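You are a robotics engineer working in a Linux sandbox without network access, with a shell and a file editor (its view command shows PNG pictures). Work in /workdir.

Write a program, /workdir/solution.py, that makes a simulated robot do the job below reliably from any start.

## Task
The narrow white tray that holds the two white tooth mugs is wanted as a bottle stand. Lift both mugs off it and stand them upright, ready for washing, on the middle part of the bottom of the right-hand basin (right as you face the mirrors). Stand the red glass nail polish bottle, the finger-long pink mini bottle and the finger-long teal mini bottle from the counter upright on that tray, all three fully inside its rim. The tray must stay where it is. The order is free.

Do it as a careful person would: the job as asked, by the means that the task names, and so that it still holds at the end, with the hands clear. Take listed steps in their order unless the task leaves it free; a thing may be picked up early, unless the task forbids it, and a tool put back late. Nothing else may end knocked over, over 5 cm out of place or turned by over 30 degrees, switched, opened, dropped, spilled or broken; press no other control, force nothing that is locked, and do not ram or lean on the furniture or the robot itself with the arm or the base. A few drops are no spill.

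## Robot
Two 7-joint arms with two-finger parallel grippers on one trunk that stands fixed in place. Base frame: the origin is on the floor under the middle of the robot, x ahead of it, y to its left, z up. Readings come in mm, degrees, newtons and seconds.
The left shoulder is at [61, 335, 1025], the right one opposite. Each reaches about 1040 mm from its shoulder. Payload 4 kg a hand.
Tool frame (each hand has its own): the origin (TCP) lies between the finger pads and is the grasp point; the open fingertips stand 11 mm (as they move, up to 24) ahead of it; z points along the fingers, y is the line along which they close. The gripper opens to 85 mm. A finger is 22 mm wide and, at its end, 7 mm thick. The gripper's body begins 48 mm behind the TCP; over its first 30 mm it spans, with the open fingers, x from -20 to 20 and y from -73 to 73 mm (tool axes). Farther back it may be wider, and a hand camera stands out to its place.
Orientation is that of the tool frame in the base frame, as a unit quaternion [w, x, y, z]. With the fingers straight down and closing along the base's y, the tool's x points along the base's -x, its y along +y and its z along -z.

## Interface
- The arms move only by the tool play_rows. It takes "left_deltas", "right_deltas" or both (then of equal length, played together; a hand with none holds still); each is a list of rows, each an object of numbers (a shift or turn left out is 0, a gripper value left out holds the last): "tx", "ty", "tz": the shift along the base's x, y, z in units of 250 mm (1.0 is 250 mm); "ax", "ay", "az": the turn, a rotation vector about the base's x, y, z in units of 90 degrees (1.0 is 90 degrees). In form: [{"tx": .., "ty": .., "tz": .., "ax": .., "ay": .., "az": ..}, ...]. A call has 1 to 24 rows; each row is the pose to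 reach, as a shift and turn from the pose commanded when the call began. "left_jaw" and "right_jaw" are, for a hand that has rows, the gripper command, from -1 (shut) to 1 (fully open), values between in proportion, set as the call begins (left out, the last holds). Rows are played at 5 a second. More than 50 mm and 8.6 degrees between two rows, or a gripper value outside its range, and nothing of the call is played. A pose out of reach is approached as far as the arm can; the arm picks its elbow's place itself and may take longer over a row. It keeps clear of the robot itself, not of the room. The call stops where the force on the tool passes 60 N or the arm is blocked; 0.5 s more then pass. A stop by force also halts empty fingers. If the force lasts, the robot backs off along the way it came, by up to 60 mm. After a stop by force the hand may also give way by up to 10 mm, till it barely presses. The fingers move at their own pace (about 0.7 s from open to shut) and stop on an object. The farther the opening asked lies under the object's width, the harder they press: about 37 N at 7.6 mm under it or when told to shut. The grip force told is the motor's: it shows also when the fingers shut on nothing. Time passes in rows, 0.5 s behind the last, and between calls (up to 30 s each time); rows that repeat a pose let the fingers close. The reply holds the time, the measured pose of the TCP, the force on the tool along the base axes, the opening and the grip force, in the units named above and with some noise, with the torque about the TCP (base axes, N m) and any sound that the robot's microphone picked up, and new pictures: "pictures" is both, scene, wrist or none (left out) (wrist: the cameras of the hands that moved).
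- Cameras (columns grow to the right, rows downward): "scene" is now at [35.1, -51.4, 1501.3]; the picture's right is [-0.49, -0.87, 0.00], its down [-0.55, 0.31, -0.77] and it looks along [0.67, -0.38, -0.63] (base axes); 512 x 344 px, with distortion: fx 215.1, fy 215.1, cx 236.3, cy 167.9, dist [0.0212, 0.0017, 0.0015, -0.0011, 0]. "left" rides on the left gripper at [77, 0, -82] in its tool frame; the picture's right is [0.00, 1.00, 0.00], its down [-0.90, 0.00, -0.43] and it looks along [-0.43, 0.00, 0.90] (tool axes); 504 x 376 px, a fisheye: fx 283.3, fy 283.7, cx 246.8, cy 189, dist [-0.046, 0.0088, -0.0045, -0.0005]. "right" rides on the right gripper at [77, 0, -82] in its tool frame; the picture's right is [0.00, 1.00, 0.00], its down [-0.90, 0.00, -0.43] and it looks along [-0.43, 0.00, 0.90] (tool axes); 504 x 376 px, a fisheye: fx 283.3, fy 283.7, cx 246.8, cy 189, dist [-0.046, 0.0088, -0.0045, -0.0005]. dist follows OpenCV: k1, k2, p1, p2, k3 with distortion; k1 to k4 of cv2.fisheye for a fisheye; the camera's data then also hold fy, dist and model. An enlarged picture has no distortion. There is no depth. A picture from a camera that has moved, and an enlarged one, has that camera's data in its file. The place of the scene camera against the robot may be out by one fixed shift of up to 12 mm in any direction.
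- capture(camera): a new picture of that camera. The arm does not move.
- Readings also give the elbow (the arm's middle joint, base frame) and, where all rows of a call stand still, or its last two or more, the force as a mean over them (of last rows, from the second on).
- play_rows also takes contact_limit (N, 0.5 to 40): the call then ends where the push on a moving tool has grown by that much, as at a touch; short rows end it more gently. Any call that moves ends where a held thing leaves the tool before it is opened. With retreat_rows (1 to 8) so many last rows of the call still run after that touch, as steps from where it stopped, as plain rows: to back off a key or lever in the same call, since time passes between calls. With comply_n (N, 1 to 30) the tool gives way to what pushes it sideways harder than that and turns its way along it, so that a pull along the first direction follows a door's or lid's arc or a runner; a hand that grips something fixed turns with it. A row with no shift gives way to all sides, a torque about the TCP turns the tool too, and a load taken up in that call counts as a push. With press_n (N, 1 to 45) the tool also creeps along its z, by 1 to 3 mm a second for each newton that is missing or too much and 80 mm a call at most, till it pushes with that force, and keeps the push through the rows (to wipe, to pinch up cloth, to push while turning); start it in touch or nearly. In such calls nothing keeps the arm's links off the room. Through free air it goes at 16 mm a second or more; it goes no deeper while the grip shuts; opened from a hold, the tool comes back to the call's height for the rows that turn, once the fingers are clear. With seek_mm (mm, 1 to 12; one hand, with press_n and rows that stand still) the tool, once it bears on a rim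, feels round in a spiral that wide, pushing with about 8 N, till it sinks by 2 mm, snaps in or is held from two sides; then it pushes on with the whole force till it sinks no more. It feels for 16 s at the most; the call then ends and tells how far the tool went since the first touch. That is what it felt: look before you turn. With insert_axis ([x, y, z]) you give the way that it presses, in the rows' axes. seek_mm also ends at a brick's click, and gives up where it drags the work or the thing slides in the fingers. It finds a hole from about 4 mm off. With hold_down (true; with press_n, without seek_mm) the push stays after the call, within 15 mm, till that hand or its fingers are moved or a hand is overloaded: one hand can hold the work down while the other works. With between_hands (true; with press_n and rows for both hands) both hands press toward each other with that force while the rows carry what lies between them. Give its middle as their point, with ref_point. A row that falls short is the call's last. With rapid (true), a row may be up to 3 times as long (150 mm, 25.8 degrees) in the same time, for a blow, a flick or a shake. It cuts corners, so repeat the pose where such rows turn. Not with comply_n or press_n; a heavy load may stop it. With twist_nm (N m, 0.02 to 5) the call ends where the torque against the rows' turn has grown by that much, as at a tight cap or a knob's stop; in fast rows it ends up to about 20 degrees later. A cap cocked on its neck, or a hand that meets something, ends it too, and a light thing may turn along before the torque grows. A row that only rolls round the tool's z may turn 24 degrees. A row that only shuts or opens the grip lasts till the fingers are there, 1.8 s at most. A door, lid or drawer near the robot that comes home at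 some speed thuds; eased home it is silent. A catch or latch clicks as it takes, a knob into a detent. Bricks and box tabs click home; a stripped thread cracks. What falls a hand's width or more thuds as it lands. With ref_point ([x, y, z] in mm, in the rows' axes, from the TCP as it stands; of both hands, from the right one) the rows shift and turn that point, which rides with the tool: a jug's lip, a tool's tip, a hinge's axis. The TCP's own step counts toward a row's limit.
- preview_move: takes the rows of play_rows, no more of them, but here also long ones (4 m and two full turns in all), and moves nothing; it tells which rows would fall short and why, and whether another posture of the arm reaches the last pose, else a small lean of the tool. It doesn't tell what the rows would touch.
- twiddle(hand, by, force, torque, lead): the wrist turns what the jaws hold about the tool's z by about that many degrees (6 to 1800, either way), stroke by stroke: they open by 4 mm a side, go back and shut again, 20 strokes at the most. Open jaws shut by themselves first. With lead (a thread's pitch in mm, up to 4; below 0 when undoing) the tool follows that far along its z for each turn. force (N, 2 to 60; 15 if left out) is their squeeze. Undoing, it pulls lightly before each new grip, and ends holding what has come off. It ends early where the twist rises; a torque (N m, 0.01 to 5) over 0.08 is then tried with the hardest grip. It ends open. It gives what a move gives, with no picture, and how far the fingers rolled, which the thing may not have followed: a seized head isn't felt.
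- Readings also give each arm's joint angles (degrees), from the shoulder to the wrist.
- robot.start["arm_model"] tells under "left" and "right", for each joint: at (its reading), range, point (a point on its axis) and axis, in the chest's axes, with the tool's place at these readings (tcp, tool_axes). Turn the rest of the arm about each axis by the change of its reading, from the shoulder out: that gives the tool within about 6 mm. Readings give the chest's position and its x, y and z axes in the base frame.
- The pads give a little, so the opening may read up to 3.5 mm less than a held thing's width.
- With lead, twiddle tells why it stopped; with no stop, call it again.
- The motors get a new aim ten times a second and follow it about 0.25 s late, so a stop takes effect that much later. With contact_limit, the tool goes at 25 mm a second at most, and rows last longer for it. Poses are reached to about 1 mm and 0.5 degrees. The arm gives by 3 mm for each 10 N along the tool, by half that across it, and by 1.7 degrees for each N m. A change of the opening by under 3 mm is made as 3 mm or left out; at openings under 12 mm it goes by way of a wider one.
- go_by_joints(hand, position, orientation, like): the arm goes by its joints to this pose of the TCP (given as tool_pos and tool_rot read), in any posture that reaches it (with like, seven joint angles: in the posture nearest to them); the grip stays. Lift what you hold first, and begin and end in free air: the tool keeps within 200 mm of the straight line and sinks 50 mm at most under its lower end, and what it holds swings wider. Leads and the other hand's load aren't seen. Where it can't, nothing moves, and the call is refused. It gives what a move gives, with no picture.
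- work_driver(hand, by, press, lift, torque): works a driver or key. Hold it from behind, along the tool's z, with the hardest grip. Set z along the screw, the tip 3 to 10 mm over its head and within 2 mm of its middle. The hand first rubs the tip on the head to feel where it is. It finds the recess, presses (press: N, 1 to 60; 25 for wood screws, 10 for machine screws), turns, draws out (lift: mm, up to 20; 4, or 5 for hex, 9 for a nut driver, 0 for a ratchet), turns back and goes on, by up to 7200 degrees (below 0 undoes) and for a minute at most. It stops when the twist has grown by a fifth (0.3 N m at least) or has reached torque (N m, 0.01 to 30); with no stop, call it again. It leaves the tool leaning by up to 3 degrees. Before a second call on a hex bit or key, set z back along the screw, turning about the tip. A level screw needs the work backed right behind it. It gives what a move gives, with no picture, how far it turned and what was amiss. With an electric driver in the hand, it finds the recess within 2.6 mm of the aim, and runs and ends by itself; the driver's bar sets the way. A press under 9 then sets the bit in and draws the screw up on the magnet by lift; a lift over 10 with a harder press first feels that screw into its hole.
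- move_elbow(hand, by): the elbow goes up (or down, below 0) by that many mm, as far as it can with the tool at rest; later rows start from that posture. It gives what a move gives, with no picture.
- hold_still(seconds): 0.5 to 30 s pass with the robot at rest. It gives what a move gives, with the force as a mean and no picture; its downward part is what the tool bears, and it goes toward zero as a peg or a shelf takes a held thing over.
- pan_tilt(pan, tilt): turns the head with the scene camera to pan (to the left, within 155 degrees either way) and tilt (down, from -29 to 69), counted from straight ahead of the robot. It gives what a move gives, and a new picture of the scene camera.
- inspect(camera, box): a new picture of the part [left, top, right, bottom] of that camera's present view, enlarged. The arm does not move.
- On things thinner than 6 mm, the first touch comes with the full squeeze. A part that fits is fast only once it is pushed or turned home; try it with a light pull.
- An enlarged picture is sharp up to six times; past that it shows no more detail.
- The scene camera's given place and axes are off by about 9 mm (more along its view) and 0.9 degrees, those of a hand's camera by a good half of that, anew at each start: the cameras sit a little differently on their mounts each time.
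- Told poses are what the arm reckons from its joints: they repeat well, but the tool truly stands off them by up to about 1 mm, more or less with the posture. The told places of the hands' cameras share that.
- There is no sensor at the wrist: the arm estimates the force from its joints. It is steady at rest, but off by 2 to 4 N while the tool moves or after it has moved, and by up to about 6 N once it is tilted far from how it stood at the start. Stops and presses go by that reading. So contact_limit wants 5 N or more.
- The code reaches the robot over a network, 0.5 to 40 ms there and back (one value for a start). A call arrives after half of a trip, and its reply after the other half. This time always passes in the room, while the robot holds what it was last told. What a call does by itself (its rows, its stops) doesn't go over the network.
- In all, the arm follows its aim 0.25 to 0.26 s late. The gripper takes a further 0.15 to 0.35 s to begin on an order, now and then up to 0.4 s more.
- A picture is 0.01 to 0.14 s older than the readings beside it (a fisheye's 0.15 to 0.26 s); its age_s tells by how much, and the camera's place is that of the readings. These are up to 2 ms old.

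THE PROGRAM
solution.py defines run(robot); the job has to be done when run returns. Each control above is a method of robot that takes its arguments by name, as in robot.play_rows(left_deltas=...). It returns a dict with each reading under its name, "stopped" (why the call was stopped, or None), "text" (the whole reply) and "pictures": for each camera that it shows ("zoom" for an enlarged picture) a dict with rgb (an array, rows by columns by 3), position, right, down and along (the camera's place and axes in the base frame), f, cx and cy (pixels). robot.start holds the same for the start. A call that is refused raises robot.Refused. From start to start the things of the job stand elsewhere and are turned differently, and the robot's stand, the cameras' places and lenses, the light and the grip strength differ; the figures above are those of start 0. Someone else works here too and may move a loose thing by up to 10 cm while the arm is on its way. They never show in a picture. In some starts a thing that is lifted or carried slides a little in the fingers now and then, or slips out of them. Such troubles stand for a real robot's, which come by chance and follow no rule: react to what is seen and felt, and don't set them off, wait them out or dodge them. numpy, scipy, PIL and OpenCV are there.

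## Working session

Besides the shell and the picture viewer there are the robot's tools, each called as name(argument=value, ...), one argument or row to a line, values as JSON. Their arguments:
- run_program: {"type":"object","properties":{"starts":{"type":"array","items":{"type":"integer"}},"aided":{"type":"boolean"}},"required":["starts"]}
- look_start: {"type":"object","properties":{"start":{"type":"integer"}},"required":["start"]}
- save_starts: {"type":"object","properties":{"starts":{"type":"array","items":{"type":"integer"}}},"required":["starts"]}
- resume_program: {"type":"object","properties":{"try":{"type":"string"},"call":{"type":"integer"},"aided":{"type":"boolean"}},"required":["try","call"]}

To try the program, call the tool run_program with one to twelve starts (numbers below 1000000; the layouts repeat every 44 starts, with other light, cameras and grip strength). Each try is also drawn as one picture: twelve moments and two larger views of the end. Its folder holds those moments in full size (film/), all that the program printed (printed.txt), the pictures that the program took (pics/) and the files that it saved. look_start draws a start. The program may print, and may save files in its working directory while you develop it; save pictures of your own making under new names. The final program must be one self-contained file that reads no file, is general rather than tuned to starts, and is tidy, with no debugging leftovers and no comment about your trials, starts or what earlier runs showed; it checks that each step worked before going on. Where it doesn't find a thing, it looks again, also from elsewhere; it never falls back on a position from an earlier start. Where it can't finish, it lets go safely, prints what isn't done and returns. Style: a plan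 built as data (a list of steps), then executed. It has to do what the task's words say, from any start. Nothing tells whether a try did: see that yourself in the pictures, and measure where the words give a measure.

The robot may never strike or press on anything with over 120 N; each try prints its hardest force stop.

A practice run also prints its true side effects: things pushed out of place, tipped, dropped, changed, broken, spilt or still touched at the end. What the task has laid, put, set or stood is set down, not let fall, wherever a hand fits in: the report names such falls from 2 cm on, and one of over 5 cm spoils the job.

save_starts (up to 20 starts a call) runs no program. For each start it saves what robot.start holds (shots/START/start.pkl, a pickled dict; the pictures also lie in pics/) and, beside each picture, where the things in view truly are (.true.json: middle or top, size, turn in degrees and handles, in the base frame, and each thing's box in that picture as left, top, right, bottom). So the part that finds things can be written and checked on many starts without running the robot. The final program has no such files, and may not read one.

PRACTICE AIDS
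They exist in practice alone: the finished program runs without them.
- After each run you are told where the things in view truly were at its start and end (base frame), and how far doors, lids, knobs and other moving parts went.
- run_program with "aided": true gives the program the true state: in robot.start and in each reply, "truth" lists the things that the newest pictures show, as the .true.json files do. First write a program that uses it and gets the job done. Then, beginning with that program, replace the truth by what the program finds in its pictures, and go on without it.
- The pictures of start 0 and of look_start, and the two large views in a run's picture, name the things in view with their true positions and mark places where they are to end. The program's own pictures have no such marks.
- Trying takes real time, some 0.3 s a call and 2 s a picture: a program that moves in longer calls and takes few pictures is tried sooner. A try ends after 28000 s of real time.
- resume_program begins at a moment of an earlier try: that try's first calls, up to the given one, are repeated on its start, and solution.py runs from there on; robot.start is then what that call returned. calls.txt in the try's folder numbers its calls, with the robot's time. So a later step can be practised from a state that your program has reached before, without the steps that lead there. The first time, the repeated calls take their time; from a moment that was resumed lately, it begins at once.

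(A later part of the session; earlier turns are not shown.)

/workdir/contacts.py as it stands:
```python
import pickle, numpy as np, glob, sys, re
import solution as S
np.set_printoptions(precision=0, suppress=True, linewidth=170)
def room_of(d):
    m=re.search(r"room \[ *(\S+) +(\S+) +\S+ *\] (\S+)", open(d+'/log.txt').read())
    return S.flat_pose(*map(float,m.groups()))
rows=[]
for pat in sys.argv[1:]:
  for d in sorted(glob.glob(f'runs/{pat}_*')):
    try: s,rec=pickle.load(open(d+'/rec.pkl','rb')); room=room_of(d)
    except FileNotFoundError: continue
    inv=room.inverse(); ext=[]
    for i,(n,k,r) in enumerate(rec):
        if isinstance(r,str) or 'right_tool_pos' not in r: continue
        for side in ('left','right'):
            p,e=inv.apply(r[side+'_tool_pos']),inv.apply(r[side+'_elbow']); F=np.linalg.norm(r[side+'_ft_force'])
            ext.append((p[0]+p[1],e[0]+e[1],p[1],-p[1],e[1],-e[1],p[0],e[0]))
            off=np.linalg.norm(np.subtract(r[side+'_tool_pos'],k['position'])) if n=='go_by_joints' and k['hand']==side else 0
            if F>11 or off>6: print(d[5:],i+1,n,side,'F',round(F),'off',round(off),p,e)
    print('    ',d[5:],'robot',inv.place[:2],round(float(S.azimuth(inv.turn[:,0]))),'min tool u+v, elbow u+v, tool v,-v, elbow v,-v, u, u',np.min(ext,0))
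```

View /workdir/runs/040_start1089/film.png

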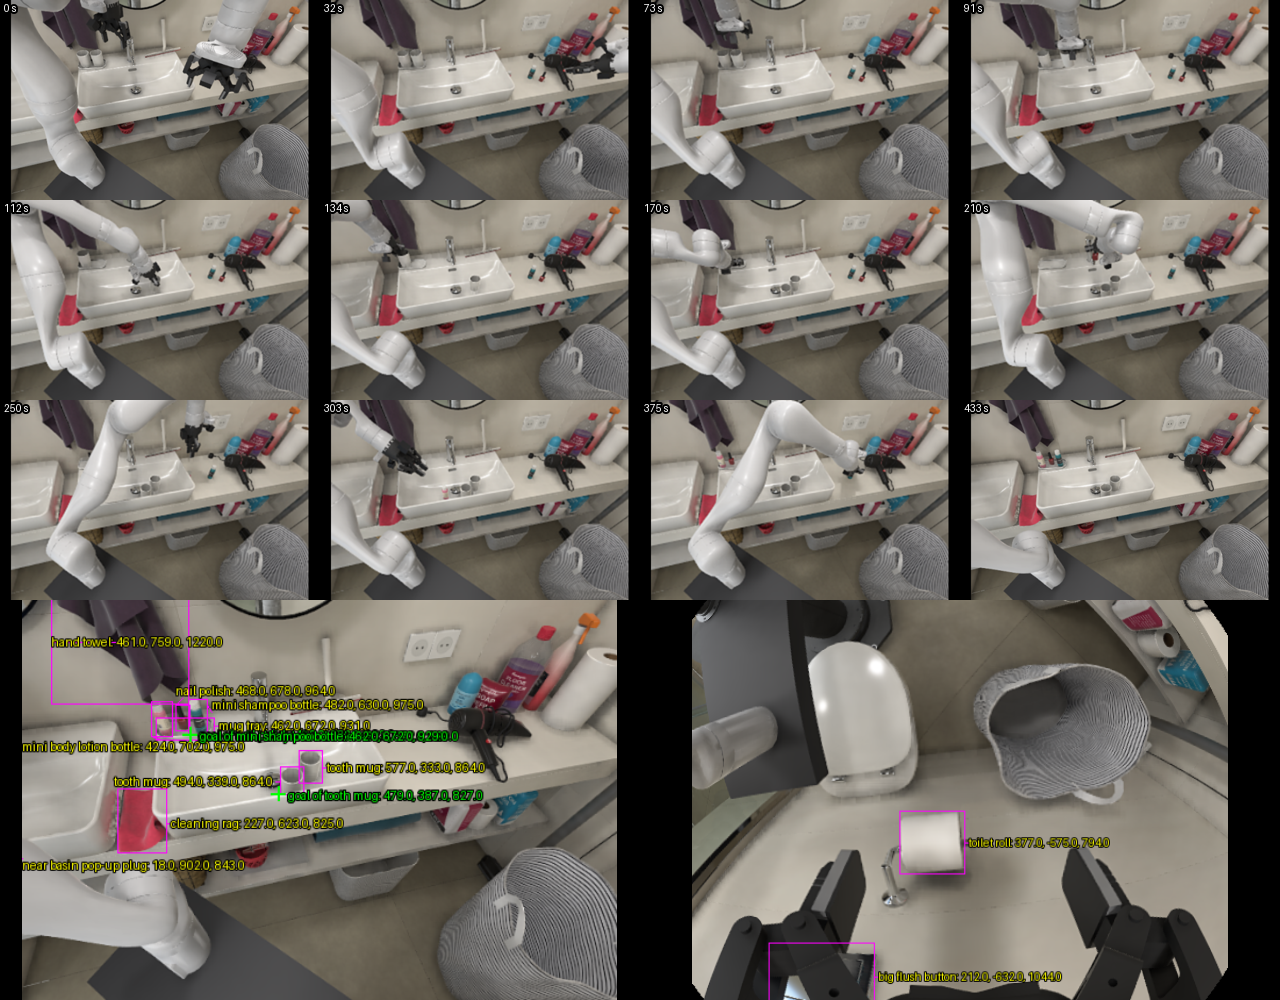

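run_program(
  starts=[301,303,305,306,311,314,317,319,320,323,327,328],
  aided=true,
)

```text
start 301: the program ran to its end; ended at 386 s after 221 calls; force stops 0; side effects: none; picture: runs/041_start301/film.png
truly, at the start (base frame, mm): tooth mug middle [845.0, -192.0, 967.0], turned -178.0 degrees; far basin top [612.0, -265.0, 827.0], turned 180.0 degrees; tooth mug middle [843.0, -125.0, 967.0], turned -178.0 degrees; nail polish middle [564.0, -744.0, 848.0], turned 64.0 degrees; mug tray middle [844.0, -157.0, 931.0], turned -178.0 degrees; mini body lotion bottle middle [629.0, -583.0, 859.0], turned 98.0 degrees; mug tray top [844.0, -157.0, 929.0], turned -178.0 degrees; mini shampoo bottle middle [628.0, -689.0, 859.0], turned 25.0 degrees; squeegee middle [853.0, -472.0, 1016.0], turned -172.0 degrees; near basin pop-up plug middle [650.0, 425.0, 843.0], slid to -9.0 (shut -9.0, open 3.0); near tap lever middle [801.0, 421.0, 1051.0], turned to -0.0 degrees (shut 0.0, open 25.0); far basin pop-up plug middle [650.0, -265.0, 843.0], slid to -9.0 (shut -9.0, open 3.0)
truly, at the end (base frame, mm): tooth mug middle [643.0, -377.0, 864.0], turned 137.0 degrees; far basin top [612.0, -265.0, 827.0], turned 180.0 degrees; tooth mug middle [588.0, -316.0, 864.0], turned 52.0 degrees; nail polish middle [856.0, -200.0, 964.0], turned 66.0 degrees; mug tray middle [844.0, -157.0, 931.0], turned -178.0 degrees; mini body lotion bottle middle [853.0, -112.0, 975.0], turned 68.0 degrees; mug tray top [844.0, -157.0, 929.0], turned -178.0 degrees; mini shampoo bottle middle [836.0, -157.0, 975.0], turned 115.0 degrees
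truly, parts that move: near basin pop-up plug slides from -9 (shut) to 3 (open) mm: -9 at the start, -9 to -9 on the way, -9 at the end; near tap lever turns from 0 (shut) to 25 (open) degrees: -0 at the start, -0 to -0 on the way, -0 at the end; far basin pop-up plug slides from -9 (shut) to 3 (open) mm: -9 at the start, -9 to -9 on the way, -9 at the end; far tap lever turns from 0 (shut) to 25 (open) degrees: -0 at the start, -0 to -0 on the way, -0 at the end; mirror door turns from 0 (shut) to 100 (open) degrees: 0 at the start, 0 to 0 on the way, 0 at the end; hair dryer button slides from 0 (shut) to 2 (open) mm: -0 at the start, -0 to -0 on the way, -0 at the end
[221] Everything is in place.
calls 221 real 490s

start 303: the program ran to its end; ended at 381 s after 220 calls; force stops 0; side effects: none; picture: runs/041_start303/film.png
truly, at the start (base frame, mm): tooth mug middle [807.0, 36.0, 967.0], turned -1.0 degrees; far basin top [612.0, -165.0, 827.0], turned 180.0 degrees; tooth mug middle [805.0, -31.0, 967.0], turned -1.0 degrees; nail polish middle [704.0, -697.0, 848.0], turned 16.0 degrees; mug tray middle [806.0, 1.0, 931.0], turned -1.0 degrees; mini body lotion bottle middle [584.0, -495.0, 859.0], turned 91.0 degrees; mug tray top [806.0, 1.0, 929.0], turned -1.0 degrees; mini shampoo bottle middle [700.0, -543.0, 859.0], turned -168.0 degrees; near basin pop-up plug middle [650.0, 525.0, 843.0], slid to -9.0 (shut -9.0, open 3.0); near tap lever middle [801.0, 521.0, 1051.0], turned to -0.0 degrees (shut 0.0, open 25.0)
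truly, at the end (base frame, mm): tooth mug middle [586.0, -211.0, 864.0], turned -72.0 degrees; far basin top [612.0, -165.0, 827.0], turned 180.0 degrees; tooth mug middle [642.0, -274.0, 864.0], turned -81.0 degrees; nail polish middle [818.0, 43.0, 964.0], turned 106.0 degrees; mug tray middle [806.0, 1.0, 931.0], turned -1.0 degrees; mini body lotion bottle middle [816.0, -48.0, 975.0], turned 30.0 degrees; mug tray top [806.0, 1.0, 929.0], turned -1.0 degrees; mini shampoo bottle middle [796.0, 0.0, 975.0], turned -159.0 degrees
truly, parts that move: near basin pop-up plug slides from -9 (shut) to 3 (open) mm: -9 at the start, -9 to -9 on the way, -9 at the end; near tap lever turns from 0 (shut) to 25 (open) degrees: -0 at the start, -0 to -0 on the way, -0 at the end; far tap lever turns from 0 (shut) to 25 (open) degrees: -0 at the start, -0 to -0 on the way, -0 at the end; far basin pop-up plug slides from -9 (shut) to 3 (open) mm: -9 at the start, -9 to -9 on the way, -9 at the end; mirror door turns from 0 (shut) to 100 (open) degrees: 0 at the start, 0 to 0 on the way, 0 at the end; hair dryer button slides from 0 (shut) to 2 (open) mm: -0 at the start, -0 to -0 on the way, -0 at the end
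[220] Everything is in place.
calls 220 real 506s

start 305: the program ran to its end; ended at 562 s after 311 calls; force stops 0; side effects: none; picture: runs/041_start305/film.png
truly, at the start (base frame, mm): tooth mug middle [797.0, 71.0, 967.0], turned 22.0 degrees; far basin top [612.0, -165.0, 827.0], turned -180.0 degrees; tooth mug middle [822.0, 8.0, 967.0], turned 22.0 degrees; nail polish middle [675.0, -595.0, 848.0], turned -133.0 degrees; mug tray middle [810.0, 38.0, 931.0], turned 22.0 degrees; mini body lotion bottle middle [629.0, -503.0, 859.0], turned 145.0 degrees; mug tray top [810.0, 38.0, 929.0], turned 22.0 degrees; mini shampoo bottle middle [620.0, -659.0, 859.0], turned -1.0 degrees; near basin pop-up plug middle [650.0, 525.0, 843.0], slid to -9.0 (shut -9.0, open 3.0); near tap lever middle [801.0, 521.0, 1051.0], turned to -0.0 degrees (shut 0.0, open 25.0); hand soap pump middle [818.0, 689.0, 1081.0], slid to -0.0 (shut 0.0, open 13.0); hand soap dispenser middle [822.0, 697.0, 992.0], turned -30.0 degrees; soap tray middle [822.0, 722.0, 931.0], turned 180.0 degrees
truly, at the end (base frame, mm): tooth mug middle [642.0, -275.0, 864.0], turned 31.0 degrees; far basin top [612.0, -165.0, 827.0], turned -180.0 degrees; tooth mug middle [585.0, -210.0, 864.0], turned -59.0 degrees; nail polish middle [821.0, 41.0, 964.0], turned -78.0 degrees; mug tray middle [810.0, 38.0, 931.0], turned 22.0 degrees; mini body lotion bottle middle [820.0, -8.0, 975.0], turned 115.0 degrees; mug tray top [810.0, 38.0, 929.0], turned 22.0 degrees; mini shampoo bottle middle [784.0, 77.0, 975.0], turned 110.0 degrees
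truly, parts that move: near basin pop-up plug slides from -9 (shut) to 3 (open) mm: -9 at the start, -9 to -9 on the way, -9 at the end; near tap lever turns from 0 (shut) to 25 (open) degrees: -0 at the start, -0 to -0 on the way, -0 at the end; hand soap pump slides from 0 (shut) to 13 (open) mm: -0 at the start, -0 to -0 on the way, -0 at the end; far tap lever turns from 0 (shut) to 25 (open) degrees: -0 at the start, -0 to -0 on the way, -0 at the end; far basin pop-up plug slides from -9 (shut) to 3 (open) mm: -9 at the start, -9 to -9 on the way, -9 at the end; mirror door turns from 0 (shut) to 100 (open) degrees: 0 at the start, 0 to 0 on the way, 0 at the end; hair dryer button slides from 0 (shut) to 2 (open) mm: -0 at the start, -0 to -0 on the way, -0 at the end
[111] the nail polish has slipped out of the fingers
[311] Everything is in place.
calls 311 real 644s

start 306: the program ran to its end; ended at 418 s after 225 calls; force stops 0; side effects: none; picture: runs/041_start306/film.png
truly, at the start (base frame, mm): tooth mug middle [836.0, -25.0, 967.0], turned -147.0 degrees; far basin top [612.0, -165.0, 827.0], turned 180.0 degrees; tooth mug middle [799.0, 31.0, 967.0], turned -147.0 degrees; nail polish middle [584.0, -503.0, 848.0], turned -161.0 degrees; mug tray middle [817.0, 5.0, 931.0], turned -147.0 degrees; mini body lotion bottle middle [612.0, -692.0, 859.0], turned 85.0 degrees; mug tray top [817.0, 5.0, 929.0], turned -147.0 degrees; mini shampoo bottle middle [559.0, -666.0, 859.0], turned 56.0 degrees; near basin pop-up plug middle [650.0, 525.0, 843.0], slid to -9.0 (shut -9.0, open 3.0); near tap lever middle [801.0, 521.0, 1051.0], turned to -0.0 degrees (shut 0.0, open 25.0)
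truly, at the end (base frame, mm): tooth mug middle [638.0, -275.0, 864.0], turned 141.0 degrees; far basin top [612.0, -165.0, 827.0], turned 180.0 degrees; tooth mug middle [580.0, -210.0, 864.0], turned 133.0 degrees; nail polish middle [800.0, 45.0, 964.0], turned -168.0 degrees; mug tray middle [817.0, 5.0, 931.0], turned -147.0 degrees; mini body lotion bottle middle [850.0, -31.0, 975.0], turned -151.0 degrees; mug tray top [817.0, 5.0, 929.0], turned -147.0 degrees; mini shampoo bottle middle [809.0, -3.0, 975.0], turned -170.0 degrees
truly, parts that move: near basin pop-up plug slides from -9 (shut) to 3 (open) mm: -9 at the start, -9 to -9 on the way, -9 at the end; near tap lever turns from 0 (shut) to 25 (open) degrees: -0 at the start, -0 to -0 on the way, -0 at the end; far tap lever turns from 0 (shut) to 25 (open) degrees: -0 at the start, -0 to -0 on the way, -0 at the end; far basin pop-up plug slides from -9 (shut) to 3 (open) mm: -9 at the start, -9 to -9 on the way, -9 at the end; mirror door turns from 0 (shut) to 100 (open) degrees: 0 at the start, 0 to 0 on the way, 0 at the end; hair dryer button slides from 0 (shut) to 2 (open) mm: -0 at the start, -0 to -0 on the way, -0 at the end
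[225] Everything is in place.
calls 225 real 522s

start 311: the program ran to its end; ended at 460 s after 232 calls; force stops 0; side effects: none; picture: runs/041_start311/film.png
truly, at the start (base frame, mm): tooth mug middle [854.0, -84.0, 967.0], turned -78.0 degrees; far basin top [612.0, -215.0, 827.0], turned 180.0 degrees; tooth mug middle [788.0, -98.0, 967.0], turned -78.0 degrees; nail polish middle [556.0, -587.0, 848.0], turned -72.0 degrees; mug tray middle [818.0, -91.0, 931.0], turned -78.0 degrees; mini body lotion bottle middle [563.0, -664.0, 859.0], turned 32.0 degrees; mini shampoo bottle middle [708.0, -669.0, 859.0], turned -94.0 degrees; cleaning rag middle [602.0, 130.0, 825.0], its own corners [[690.0, 151.0, 816.0], [532.0, 148.0, 816.0], [534.0, 97.0, 816.0], [684.0, 111.0, 816.0]], 53% lying open; hand towel middle [859.0, 58.0, 1220.0], its own corners [[890.0, 99.0, 982.0], [838.0, -42.0, 996.0], [897.0, 144.0, 1235.0], [761.0, 93.0, 1240.0]], 8% lying open; far tap lever middle [801.0, -220.0, 1051.0], turned to -0.0 degrees (shut 0.0, open 25.0); far basin pop-up plug middle [650.0, -215.0, 843.0], slid to -9.0 (shut -9.0, open 3.0)
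truly, at the end (base frame, mm): tooth mug middle [586.0, -263.0, 864.0], turned 180.0 degrees; far basin top [612.0, -215.0, 827.0], turned 180.0 degrees; tooth mug middle [641.0, -325.0, 864.0], turned -137.0 degrees; nail polish middle [859.0, -75.0, 964.0], turned -39.0 degrees; mug tray middle [818.0, -91.0, 931.0], turned -78.0 degrees; mini body lotion bottle middle [818.0, -91.0, 975.0], turned 175.0 degrees; mug tray top [818.0, -91.0, 929.0], turned -78.0 degrees; mini shampoo bottle middle [777.0, -109.0, 975.0], turned -2.0 degrees
truly, parts that move: far tap lever turns from 0 (shut) to 25 (open) degrees: -0 at the start, -0 to -0 on the way, -0 at the end; far basin pop-up plug slides from -9 (shut) to 3 (open) mm: -9 at the start, -9 to -9 on the way, -9 at the end; hair dryer button slides from 0 (shut) to 2 (open) mm: -0 at the start, -0 to -0 on the way, -0 at the end; mirror door turns from 0 (shut) to 100 (open) degrees: 0 at the start, 0 to 0 on the way, 0 at the end
[232] Everything is in place.
calls 232 real 518s

start 314: the program ran to its end; ended at 471 s after 268 calls; force stops 0; side effects: none; picture: runs/041_start314/film.png
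truly, at the start (base frame, mm): tooth mug middle [780.0, -34.0, 967.0], turned 108.0 degrees; far basin top [612.0, -115.0, 827.0], turned 180.0 degrees; tooth mug middle [843.0, -13.0, 967.0], turned 108.0 degrees; nail polish middle [732.0, -577.0, 848.0], turned 84.0 degrees; mug tray middle [813.0, -23.0, 931.0], turned 108.0 degrees; mini body lotion bottle middle [635.0, -517.0, 859.0], turned 149.0 degrees; mini shampoo bottle middle [577.0, -511.0, 859.0], turned 3.0 degrees; far tap lever middle [801.0, -120.0, 1051.0], turned to -0.0 degrees (shut 0.0, open 25.0); far basin pop-up plug middle [650.0, -115.0, 843.0], slid to -9.0 (shut -9.0, open 3.0); hand towel middle [859.0, 158.0, 1220.0], its own corners [[890.0, 199.0, 982.0], [838.0, 58.0, 996.0], [897.0, 244.0, 1235.0], [761.0, 193.0, 1240.0]], 8% lying open
truly, at the end (base frame, mm): tooth mug middle [639.0, -225.0, 864.0], turned 85.0 degrees; far basin top [612.0, -115.0, 827.0], turned 180.0 degrees; tooth mug middle [584.0, -160.0, 864.0], turned 23.0 degrees; nail polish middle [772.0, -28.0, 964.0], turned 173.0 degrees; mug tray middle [813.0, -23.0, 931.0], turned 108.0 degrees; mini body lotion bottle middle [860.0, -17.0, 975.0], turned -32.0 degrees; mug tray top [813.0, -23.0, 929.0], turned 108.0 degrees; mini shampoo bottle middle [813.0, -22.0, 975.0], turned 31.0 degrees
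truly, parts that move: far tap lever turns from 0 (shut) to 25 (open) degrees: -0 at the start, -0 to -0 on the way, -0 at the end; far basin pop-up plug slides from -9 (shut) to 3 (open) mm: -9 at the start, -9 to -9 on the way, -9 at the end; mirror door turns from 0 (shut) to 100 (open) degrees: 0 at the start, 0 to 0 on the way, 0 at the end; hair dryer button slides from 0 (shut) to 2 (open) mm: -0 at the start, -0 to -0 on the way, -0 at the end; near tap lever turns from 0 (shut) to 25 (open) degrees: -0 at the start, -0 to -0 on the way, -0 at the end; near basin pop-up plug slides from -9 (shut) to 3 (open) mm: -9 at the start, -9 to -9 on the way, -9 at the end; hand soap pump slides from 0 (shut) to 13 (open) mm: -0 at the start, -0 to -0 on the way, -0 at the end
[268] Everything is in place.
calls 268 real 519s

start 317: the program ran to its end; ended at 436 s after 245 calls; force stops 0; side effects: none; picture: runs/041_start317/film.png
truly, at the start (base frame, mm): tooth mug middle [780.0, -10.0, 967.0], turned 75.0 degrees; far basin top [612.0, -165.0, 827.0], turned 180.0 degrees; tooth mug middle [845.0, -27.0, 967.0], turned 75.0 degrees; nail polish middle [611.0, -648.0, 848.0], turned 49.0 degrees; mug tray middle [814.0, -19.0, 931.0], turned 75.0 degrees; mini body lotion bottle middle [659.0, -514.0, 859.0], turned 15.0 degrees; mug tray top [814.0, -19.0, 929.0], turned 75.0 degrees; mini shampoo bottle middle [763.0, -513.0, 859.0], turned 15.0 degrees; near basin pop-up plug middle [650.0, 525.0, 843.0], slid to -9.0 (shut -9.0, open 3.0); near tap lever middle [801.0, 521.0, 1051.0], turned to -0.0 degrees (shut 0.0, open 25.0)
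truly, at the end (base frame, mm): tooth mug middle [640.0, -273.0, 864.0], turned 36.0 degrees; far basin top [612.0, -165.0, 827.0], turned 180.0 degrees; tooth mug middle [584.0, -209.0, 864.0], turned -14.0 degrees; nail polish middle [860.0, -25.0, 964.0], turned 143.0 degrees; mug tray middle [814.0, -19.0, 931.0], turned 75.0 degrees; mini body lotion bottle middle [814.0, -31.0, 975.0], turned -49.0 degrees; mug tray top [814.0, -19.0, 929.0], turned 75.0 degrees; mini shampoo bottle middle [775.0, 0.0, 975.0], turned -50.0 degrees
truly, parts that move: near basin pop-up plug slides from -9 (shut) to 3 (open) mm: -9 at the start, -9 to -9 on the way, -9 at the end; near tap lever turns from 0 (shut) to 25 (open) degrees: -0 at the start, -0 to -0 on the way, -0 at the end; far tap lever turns from 0 (shut) to 25 (open) degrees: -0 at the start, -0 to -0 on the way, -0 at the end; far basin pop-up plug slides from -9 (shut) to 3 (open) mm: -9 at the start, -9 to -9 on the way, -9 at the end; mirror door turns from 0 (shut) to 100 (open) degrees: 0 at the start, 0 to 0 on the way, 0 at the end; hair dryer button slides from 0 (shut) to 2 (open) mm: -0 at the start, -0 to -0 on the way, -0 at the end; hand soap pump slides from 0 (shut) to 13 (open) mm: -0 at the start, -0 to -0 on the way, -0 at the end; vacuum button slides from 0 (shut) to 2 (open) mm: -0 at the start, -0 to -0 on the way, -0 at the end
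[245] Everything is in place.
calls 245 real 521s

start 319: the program ran to its end; ended at 470 s after 263 calls; force stops 0; side effects: none; picture: runs/041_start319/film.png
truly, at the start (base frame, mm): tooth mug middle [778.0, 171.0, 967.0], turned 80.0 degrees; far basin top [612.0, 35.0, 827.0], turned 180.0 degrees; tooth mug middle [844.0, 159.0, 967.0], turned 80.0 degrees; nail polish middle [687.0, -280.0, 848.0], turned 6.0 degrees; mug tray middle [812.0, 165.0, 931.0], turned 80.0 degrees; mini body lotion bottle middle [675.0, -406.0, 859.0], turned -126.0 degrees; mini shampoo bottle middle [613.0, -411.0, 859.0], turned -122.0 degrees
truly, at the end (base frame, mm): tooth mug middle [641.0, -73.0, 864.0], turned 50.0 degrees; far basin top [612.0, 35.0, 827.0], turned 180.0 degrees; tooth mug middle [585.0, -10.0, 864.0], turned -7.0 degrees; nail polish middle [772.0, 177.0, 964.0], turned -32.0 degrees; mug tray middle [812.0, 165.0, 931.0], turned 80.0 degrees; mini body lotion bottle middle [856.0, 146.0, 975.0], turned -159.0 degrees; mug tray top [812.0, 165.0, 929.0], turned 80.0 degrees; mini shampoo bottle middle [815.0, 163.0, 975.0], turned -82.0 degrees; hair dryer button middle [626.0, -634.0, 868.0], slid to -0.0 (shut 0.0, open 2.0)
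truly, parts that move: far tap lever turns from 0 (shut) to 25 (open) degrees: -0 at the start, -0 to -0 on the way, -0 at the end; far basin pop-up plug slides from -9 (shut) to 3 (open) mm: -9 at the start, -9 to -9 on the way, -9 at the end; mirror door turns from 0 (shut) to 100 (open) degrees: 0 at the start, 0 to 0 on the way, 0 at the end; hair dryer button slides from 0 (shut) to 2 (open) mm: -0 at the start, -0 to -0 on the way, -0 at the end
[263] Everything is in place.
calls 263 real 536s

start 320: the program ran to its end; ended at 387 s after 219 calls; force stops 0; side effects: none; picture: runs/041_start320/film.png
truly, at the start (base frame, mm): tooth mug middle [785.0, -48.0, 967.0], turned 57.0 degrees; far basin top [612.0, -165.0, 827.0], turned 180.0 degrees; tooth mug middle [841.0, -85.0, 967.0], turned 57.0 degrees; nail polish middle [698.0, -598.0, 848.0], turned 20.0 degrees; mug tray middle [814.0, -67.0, 931.0], turned 57.0 degrees; mini body lotion bottle middle [752.0, -693.0, 859.0], turned 91.0 degrees; mug tray top [814.0, -67.0, 929.0], turned 57.0 degrees; mini shampoo bottle middle [559.0, -533.0, 859.0], turned 114.0 degrees; near basin pop-up plug middle [650.0, 525.0, 843.0], slid to -9.0 (shut -9.0, open 3.0); near tap lever middle [801.0, 521.0, 1051.0], turned to -0.0 degrees (shut 0.0, open 25.0)
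truly, at the end (base frame, mm): tooth mug middle [642.0, -274.0, 864.0], turned 36.0 degrees; far basin top [612.0, -165.0, 827.0], turned 180.0 degrees; tooth mug middle [589.0, -212.0, 864.0], turned -10.0 degrees; nail polish middle [855.0, -87.0, 964.0], turned 107.0 degrees; mug tray middle [814.0, -67.0, 931.0], turned 57.0 degrees; mini body lotion bottle middle [809.0, -76.0, 975.0], turned 158.0 degrees; mug tray top [814.0, -67.0, 929.0], turned 57.0 degrees; mini shampoo bottle middle [780.0, -34.0, 975.0], turned 71.0 degrees
truly, parts that move: near basin pop-up plug slides from -9 (shut) to 3 (open) mm: -9 at the start, -9 to -9 on the way, -9 at the end; near tap lever turns from 0 (shut) to 25 (open) degrees: -0 at the start, -0 to -0 on the way, -0 at the end; far tap lever turns from 0 (shut) to 25 (open) degrees: -0 at the start, -0 to -0 on the way, -0 at the end; far basin pop-up plug slides from -9 (shut) to 3 (open) mm: -9 at the start, -9 to -9 on the way, -9 at the end; mirror door turns from 0 (shut) to 100 (open) degrees: 0 at the start, 0 to 0 on the way, 0 at the end; hair dryer button slides from 0 (shut) to 2 (open) mm: -0 at the start, -0 to -0 on the way, -0 at the end
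[219] Everything is in place.
calls 219 real 459s

start 323: the program ran to its end; ended at 384 s after 220 calls; force stops 0; side effects: none; picture: runs/041_start323/film.png
truly, at the start (base frame, mm): tooth mug middle [827.0, -26.0, 967.0], turned -28.0 degrees; far basin top [612.0, -165.0, 827.0], turned 180.0 degrees; tooth mug middle [796.0, -86.0, 967.0], turned -28.0 degrees; nail polish middle [624.0, -641.0, 848.0], turned -101.0 degrees; mug tray middle [811.0, -57.0, 931.0], turned -28.0 degrees; mini body lotion bottle middle [564.0, -565.0, 859.0], turned -35.0 degrees; mug tray top [811.0, -57.0, 929.0], turned -28.0 degrees; mini shampoo bottle middle [631.0, -581.0, 859.0], turned 3.0 degrees; near basin pop-up plug middle [650.0, 525.0, 843.0], slid to -9.0 (shut -9.0, open 3.0); near tap lever middle [801.0, 521.0, 1051.0], turned to -0.0 degrees (shut 0.0, open 25.0)
truly, at the end (base frame, mm): tooth mug middle [587.0, -213.0, 864.0], turned -121.0 degrees; far basin top [612.0, -165.0, 827.0], turned 180.0 degrees; tooth mug middle [642.0, -277.0, 864.0], turned -62.0 degrees; nail polish middle [788.0, -93.0, 964.0], turned -138.0 degrees; mug tray middle [811.0, -57.0, 931.0], turned -28.0 degrees; mini body lotion bottle middle [842.0, -23.0, 975.0], turned 17.0 degrees; mug tray top [811.0, -57.0, 929.0], turned -28.0 degrees; mini shampoo bottle middle [810.0, -58.0, 975.0], turned 35.0 degrees
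truly, parts that move: near basin pop-up plug slides from -9 (shut) to 3 (open) mm: -9 at the start, -9 to -9 on the way, -9 at the end; near tap lever turns from 0 (shut) to 25 (open) degrees: -0 at the start, -0 to -0 on the way, -0 at the end; far tap lever turns from 0 (shut) to 25 (open) degrees: -0 at the start, -0 to -0 on the way, -0 at the end; far basin pop-up plug slides from -9 (shut) to 3 (open) mm: -9 at the start, -9 to -9 on the way, -9 at the end; mirror door turns from 0 (shut) to 100 (open) degrees: 0 at the start, 0 to 0 on the way, 0 at the end; hair dryer button slides from 0 (shut) to 2 (open) mm: -0 at the start, -0 to -0 on the way, -0 at the end; hand soap pump slides from 0 (shut) to 13 (open) mm: -0 at the start, -0 to -0 on the way, -0 at the end
[220] Everything is in place.
calls 220 real 461s

start 327: the program ran to its end; ended at 473 s after 271 calls; force stops 0; side effects: none; picture: runs/041_start327/film.png
truly, at the start (base frame, mm): tooth mug middle [803.0, 192.0, 967.0], turned 1.0 degrees; far basin top [612.0, 35.0, 827.0], turned 180.0 degrees; tooth mug middle [805.0, 125.0, 967.0], turned 1.0 degrees; nail polish middle [729.0, -457.0, 848.0], turned 82.0 degrees; mug tray middle [804.0, 157.0, 931.0], turned 1.0 degrees; mini body lotion bottle middle [610.0, -301.0, 859.0], turned -30.0 degrees; mug tray top [804.0, 157.0, 929.0], turned 1.0 degrees; mini shampoo bottle middle [668.0, -332.0, 859.0], turned 171.0 degrees
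truly, at the end (base frame, mm): tooth mug middle [593.0, -11.0, 864.0], turned -79.0 degrees; far basin top [612.0, 35.0, 827.0], turned 180.0 degrees; tooth mug middle [653.0, -73.0, 864.0], turned -20.0 degrees; nail polish middle [808.0, 201.0, 964.0], turned -167.0 degrees; mug tray middle [804.0, 157.0, 931.0], turned 1.0 degrees; mini body lotion bottle middle [815.0, 112.0, 975.0], turned -8.0 degrees; mug tray top [804.0, 157.0, 929.0], turned 1.0 degrees; mini shampoo bottle middle [794.0, 158.0, 975.0], turned 142.0 degrees; hair dryer button middle [626.0, -634.0, 868.0], slid to -0.0 (shut 0.0, open 2.0)
truly, parts that move: far tap lever turns from 0 (shut) to 25 (open) degrees: -0 at the start, -0 to -0 on the way, -0 at the end; far basin pop-up plug slides from -9 (shut) to 3 (open) mm: -9 at the start, -9 to -9 on the way, -9 at the end; mirror door turns from 0 (shut) to 100 (open) degrees: 0 at the start, 0 to 0 on the way, 0 at the end; hair dryer button slides from 0 (shut) to 2 (open) mm: -0 at the start, -0 to -0 on the way, -0 at the end; vacuum button slides from 0 (shut) to 2 (open) mm: -0 at the start, -0 to -0 on the way, -0 at the end
[271] Everything is in place.
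calls 271 real 542s

start 328: the program ran to its end; ended at 418 s after 224 calls; force stops 0; side effects: none; picture: runs/041_start328/film.png
truly, at the start (base frame, mm): tooth mug middle [848.0, 221.0, 967.0], turned -117.0 degrees; far basin top [612.0, 35.0, 827.0], turned 180.0 degrees; tooth mug middle [788.0, 251.0, 967.0], turned -117.0 degrees; nail polish middle [769.0, -393.0, 848.0], turned -152.0 degrees; mug tray middle [815.0, 237.0, 931.0], turned -117.0 degrees; mini body lotion bottle middle [682.0, -343.0, 859.0], turned -56.0 degrees; mug tray top [815.0, 237.0, 929.0], turned -117.0 degrees; mini shampoo bottle middle [549.0, -324.0, 859.0], turned -1.0 degrees; far basin pop-up plug middle [650.0, 35.0, 843.0], slid to -9.0 (shut -9.0, open 3.0); far tap lever middle [801.0, 30.0, 1051.0], turned to -0.0 degrees (shut 0.0, open 25.0); squeegee middle [853.0, -172.0, 1016.0], turned -172.0 degrees
truly, at the end (base frame, mm): tooth mug middle [587.0, -13.0, 864.0], turned 113.0 degrees; far basin top [612.0, 35.0, 827.0], turned 180.0 degrees; tooth mug middle [642.0, -77.0, 864.0], turned -157.0 degrees; nail polish middle [816.0, 231.0, 964.0], turned -168.0 degrees; mug tray middle [815.0, 237.0, 931.0], turned -117.0 degrees; mini body lotion bottle middle [862.0, 225.0, 975.0], turned -24.0 degrees; mug tray top [815.0, 237.0, 929.0], turned -117.0 degrees; mini shampoo bottle middle [780.0, 268.0, 975.0], turned -32.0 degrees
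truly, parts that move: far basin pop-up plug slides from -9 (shut) to 3 (open) mm: -9 at the start, -9 to -9 on the way, -9 at the end; far tap lever turns from 0 (shut) to 25 (open) degrees: -0 at the start, -0 to -0 on the way, -0 at the end; mirror door turns from 0 (shut) to 100 (open) degrees: 0 at the start, 0 to 0 on the way, 0 at the end; hair dryer button slides from 0 (shut) to 2 (open) mm: -0 at the start, -0 to -0 on the way, -0 at the end; near tap lever turns from 0 (shut) to 25 (open) degrees: -0 at the start, -0 to -0 on the way, -0 at the end; near basin pop-up plug slides from -9 (shut) to 3 (open) mm: -9 at the start, -9 to -9 on the way, -9 at the end
[224] Everything is in place.
calls 224 real 560s
```

```bash
cd /workdir && export OMP_NUM_THREADS=1 OPENBLAS_NUM_THREADS=1 && python summ.py 041; python contacts.py 041 | grep -v robot | head -30; wc -l src/*.py; cat build.sh
```

```text
041_start301 margins [7, 10, 13] mugs [[31, -112], [-24, -51]] [] slides [('70', '-2.   0.6  4.3'), ('74', '-5.   0.7  7.3'), ('77', '-5.2  1.1  6.6')]
041_start303 margins [6, 8, 11] mugs [[-26, -46], [30, -109]] [] slides []
041_start305 margins [6, 11, 11] mugs [[30, -110], [-27, -45]] ['117:nail polish moved 63'] slides [('208', '-4.9  0.2 -2.6')]
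041_start306 margins [10, 9, 10] mugs [[26, -110], [-32, -45]] [] slides []
041_start311 margins [10, 21, 12] mugs [[-26, -48], [29, -110]] [] slides []
041_start314 margins [10, 10, 20] mugs [[27, -110], [-28, -45]] [] slides []
041_start317 margins [8, 9, 13] mugs [[28, -108], [-28, -44]] [] slides []
041_start319 margins [12, 9, 20] mugs [[29, -108], [-27, -45]] [] slides []
041_start320 margins [8, 11, 11] mugs [[30, -109], [-23, -47]] [] slides []
041_start323 margins [11, 10, 21] mugs [[-25, -48], [30, -112]] [] slides []
041_start327 margins [10, 11, 11] mugs [[-19, -46], [41, -108]] [] slides []
041_start328 margins [13, 9, 9] mugs [[-25, -48], [30, -112]] [] slides [('160', '-4.9  1.4  2.5'), ('165', '-4.8  1.5  2.2')]
    97 src/a_head.py
    68 src/b_model.py
   208 src/c_view.py
   252 src/d_find.py
   218 src/e_space.py
   201 src/f_joints.py
   270 src/g_visit.py
   163 src/h_plan.py
   277 src/i_hand.py
   186 src/j_watch.py
   406 src/k_job.py
  2346 total
#!/bin/bash
cd /workdir
if [ "$1" = final ]; then cat src/[a-y]_*.py > solution.py; else cat src/[a-y]_*.py dbg.py > solution.py; fi
python -c "import ast;ast.parse(open('/workdir/solution.py').read())"
```

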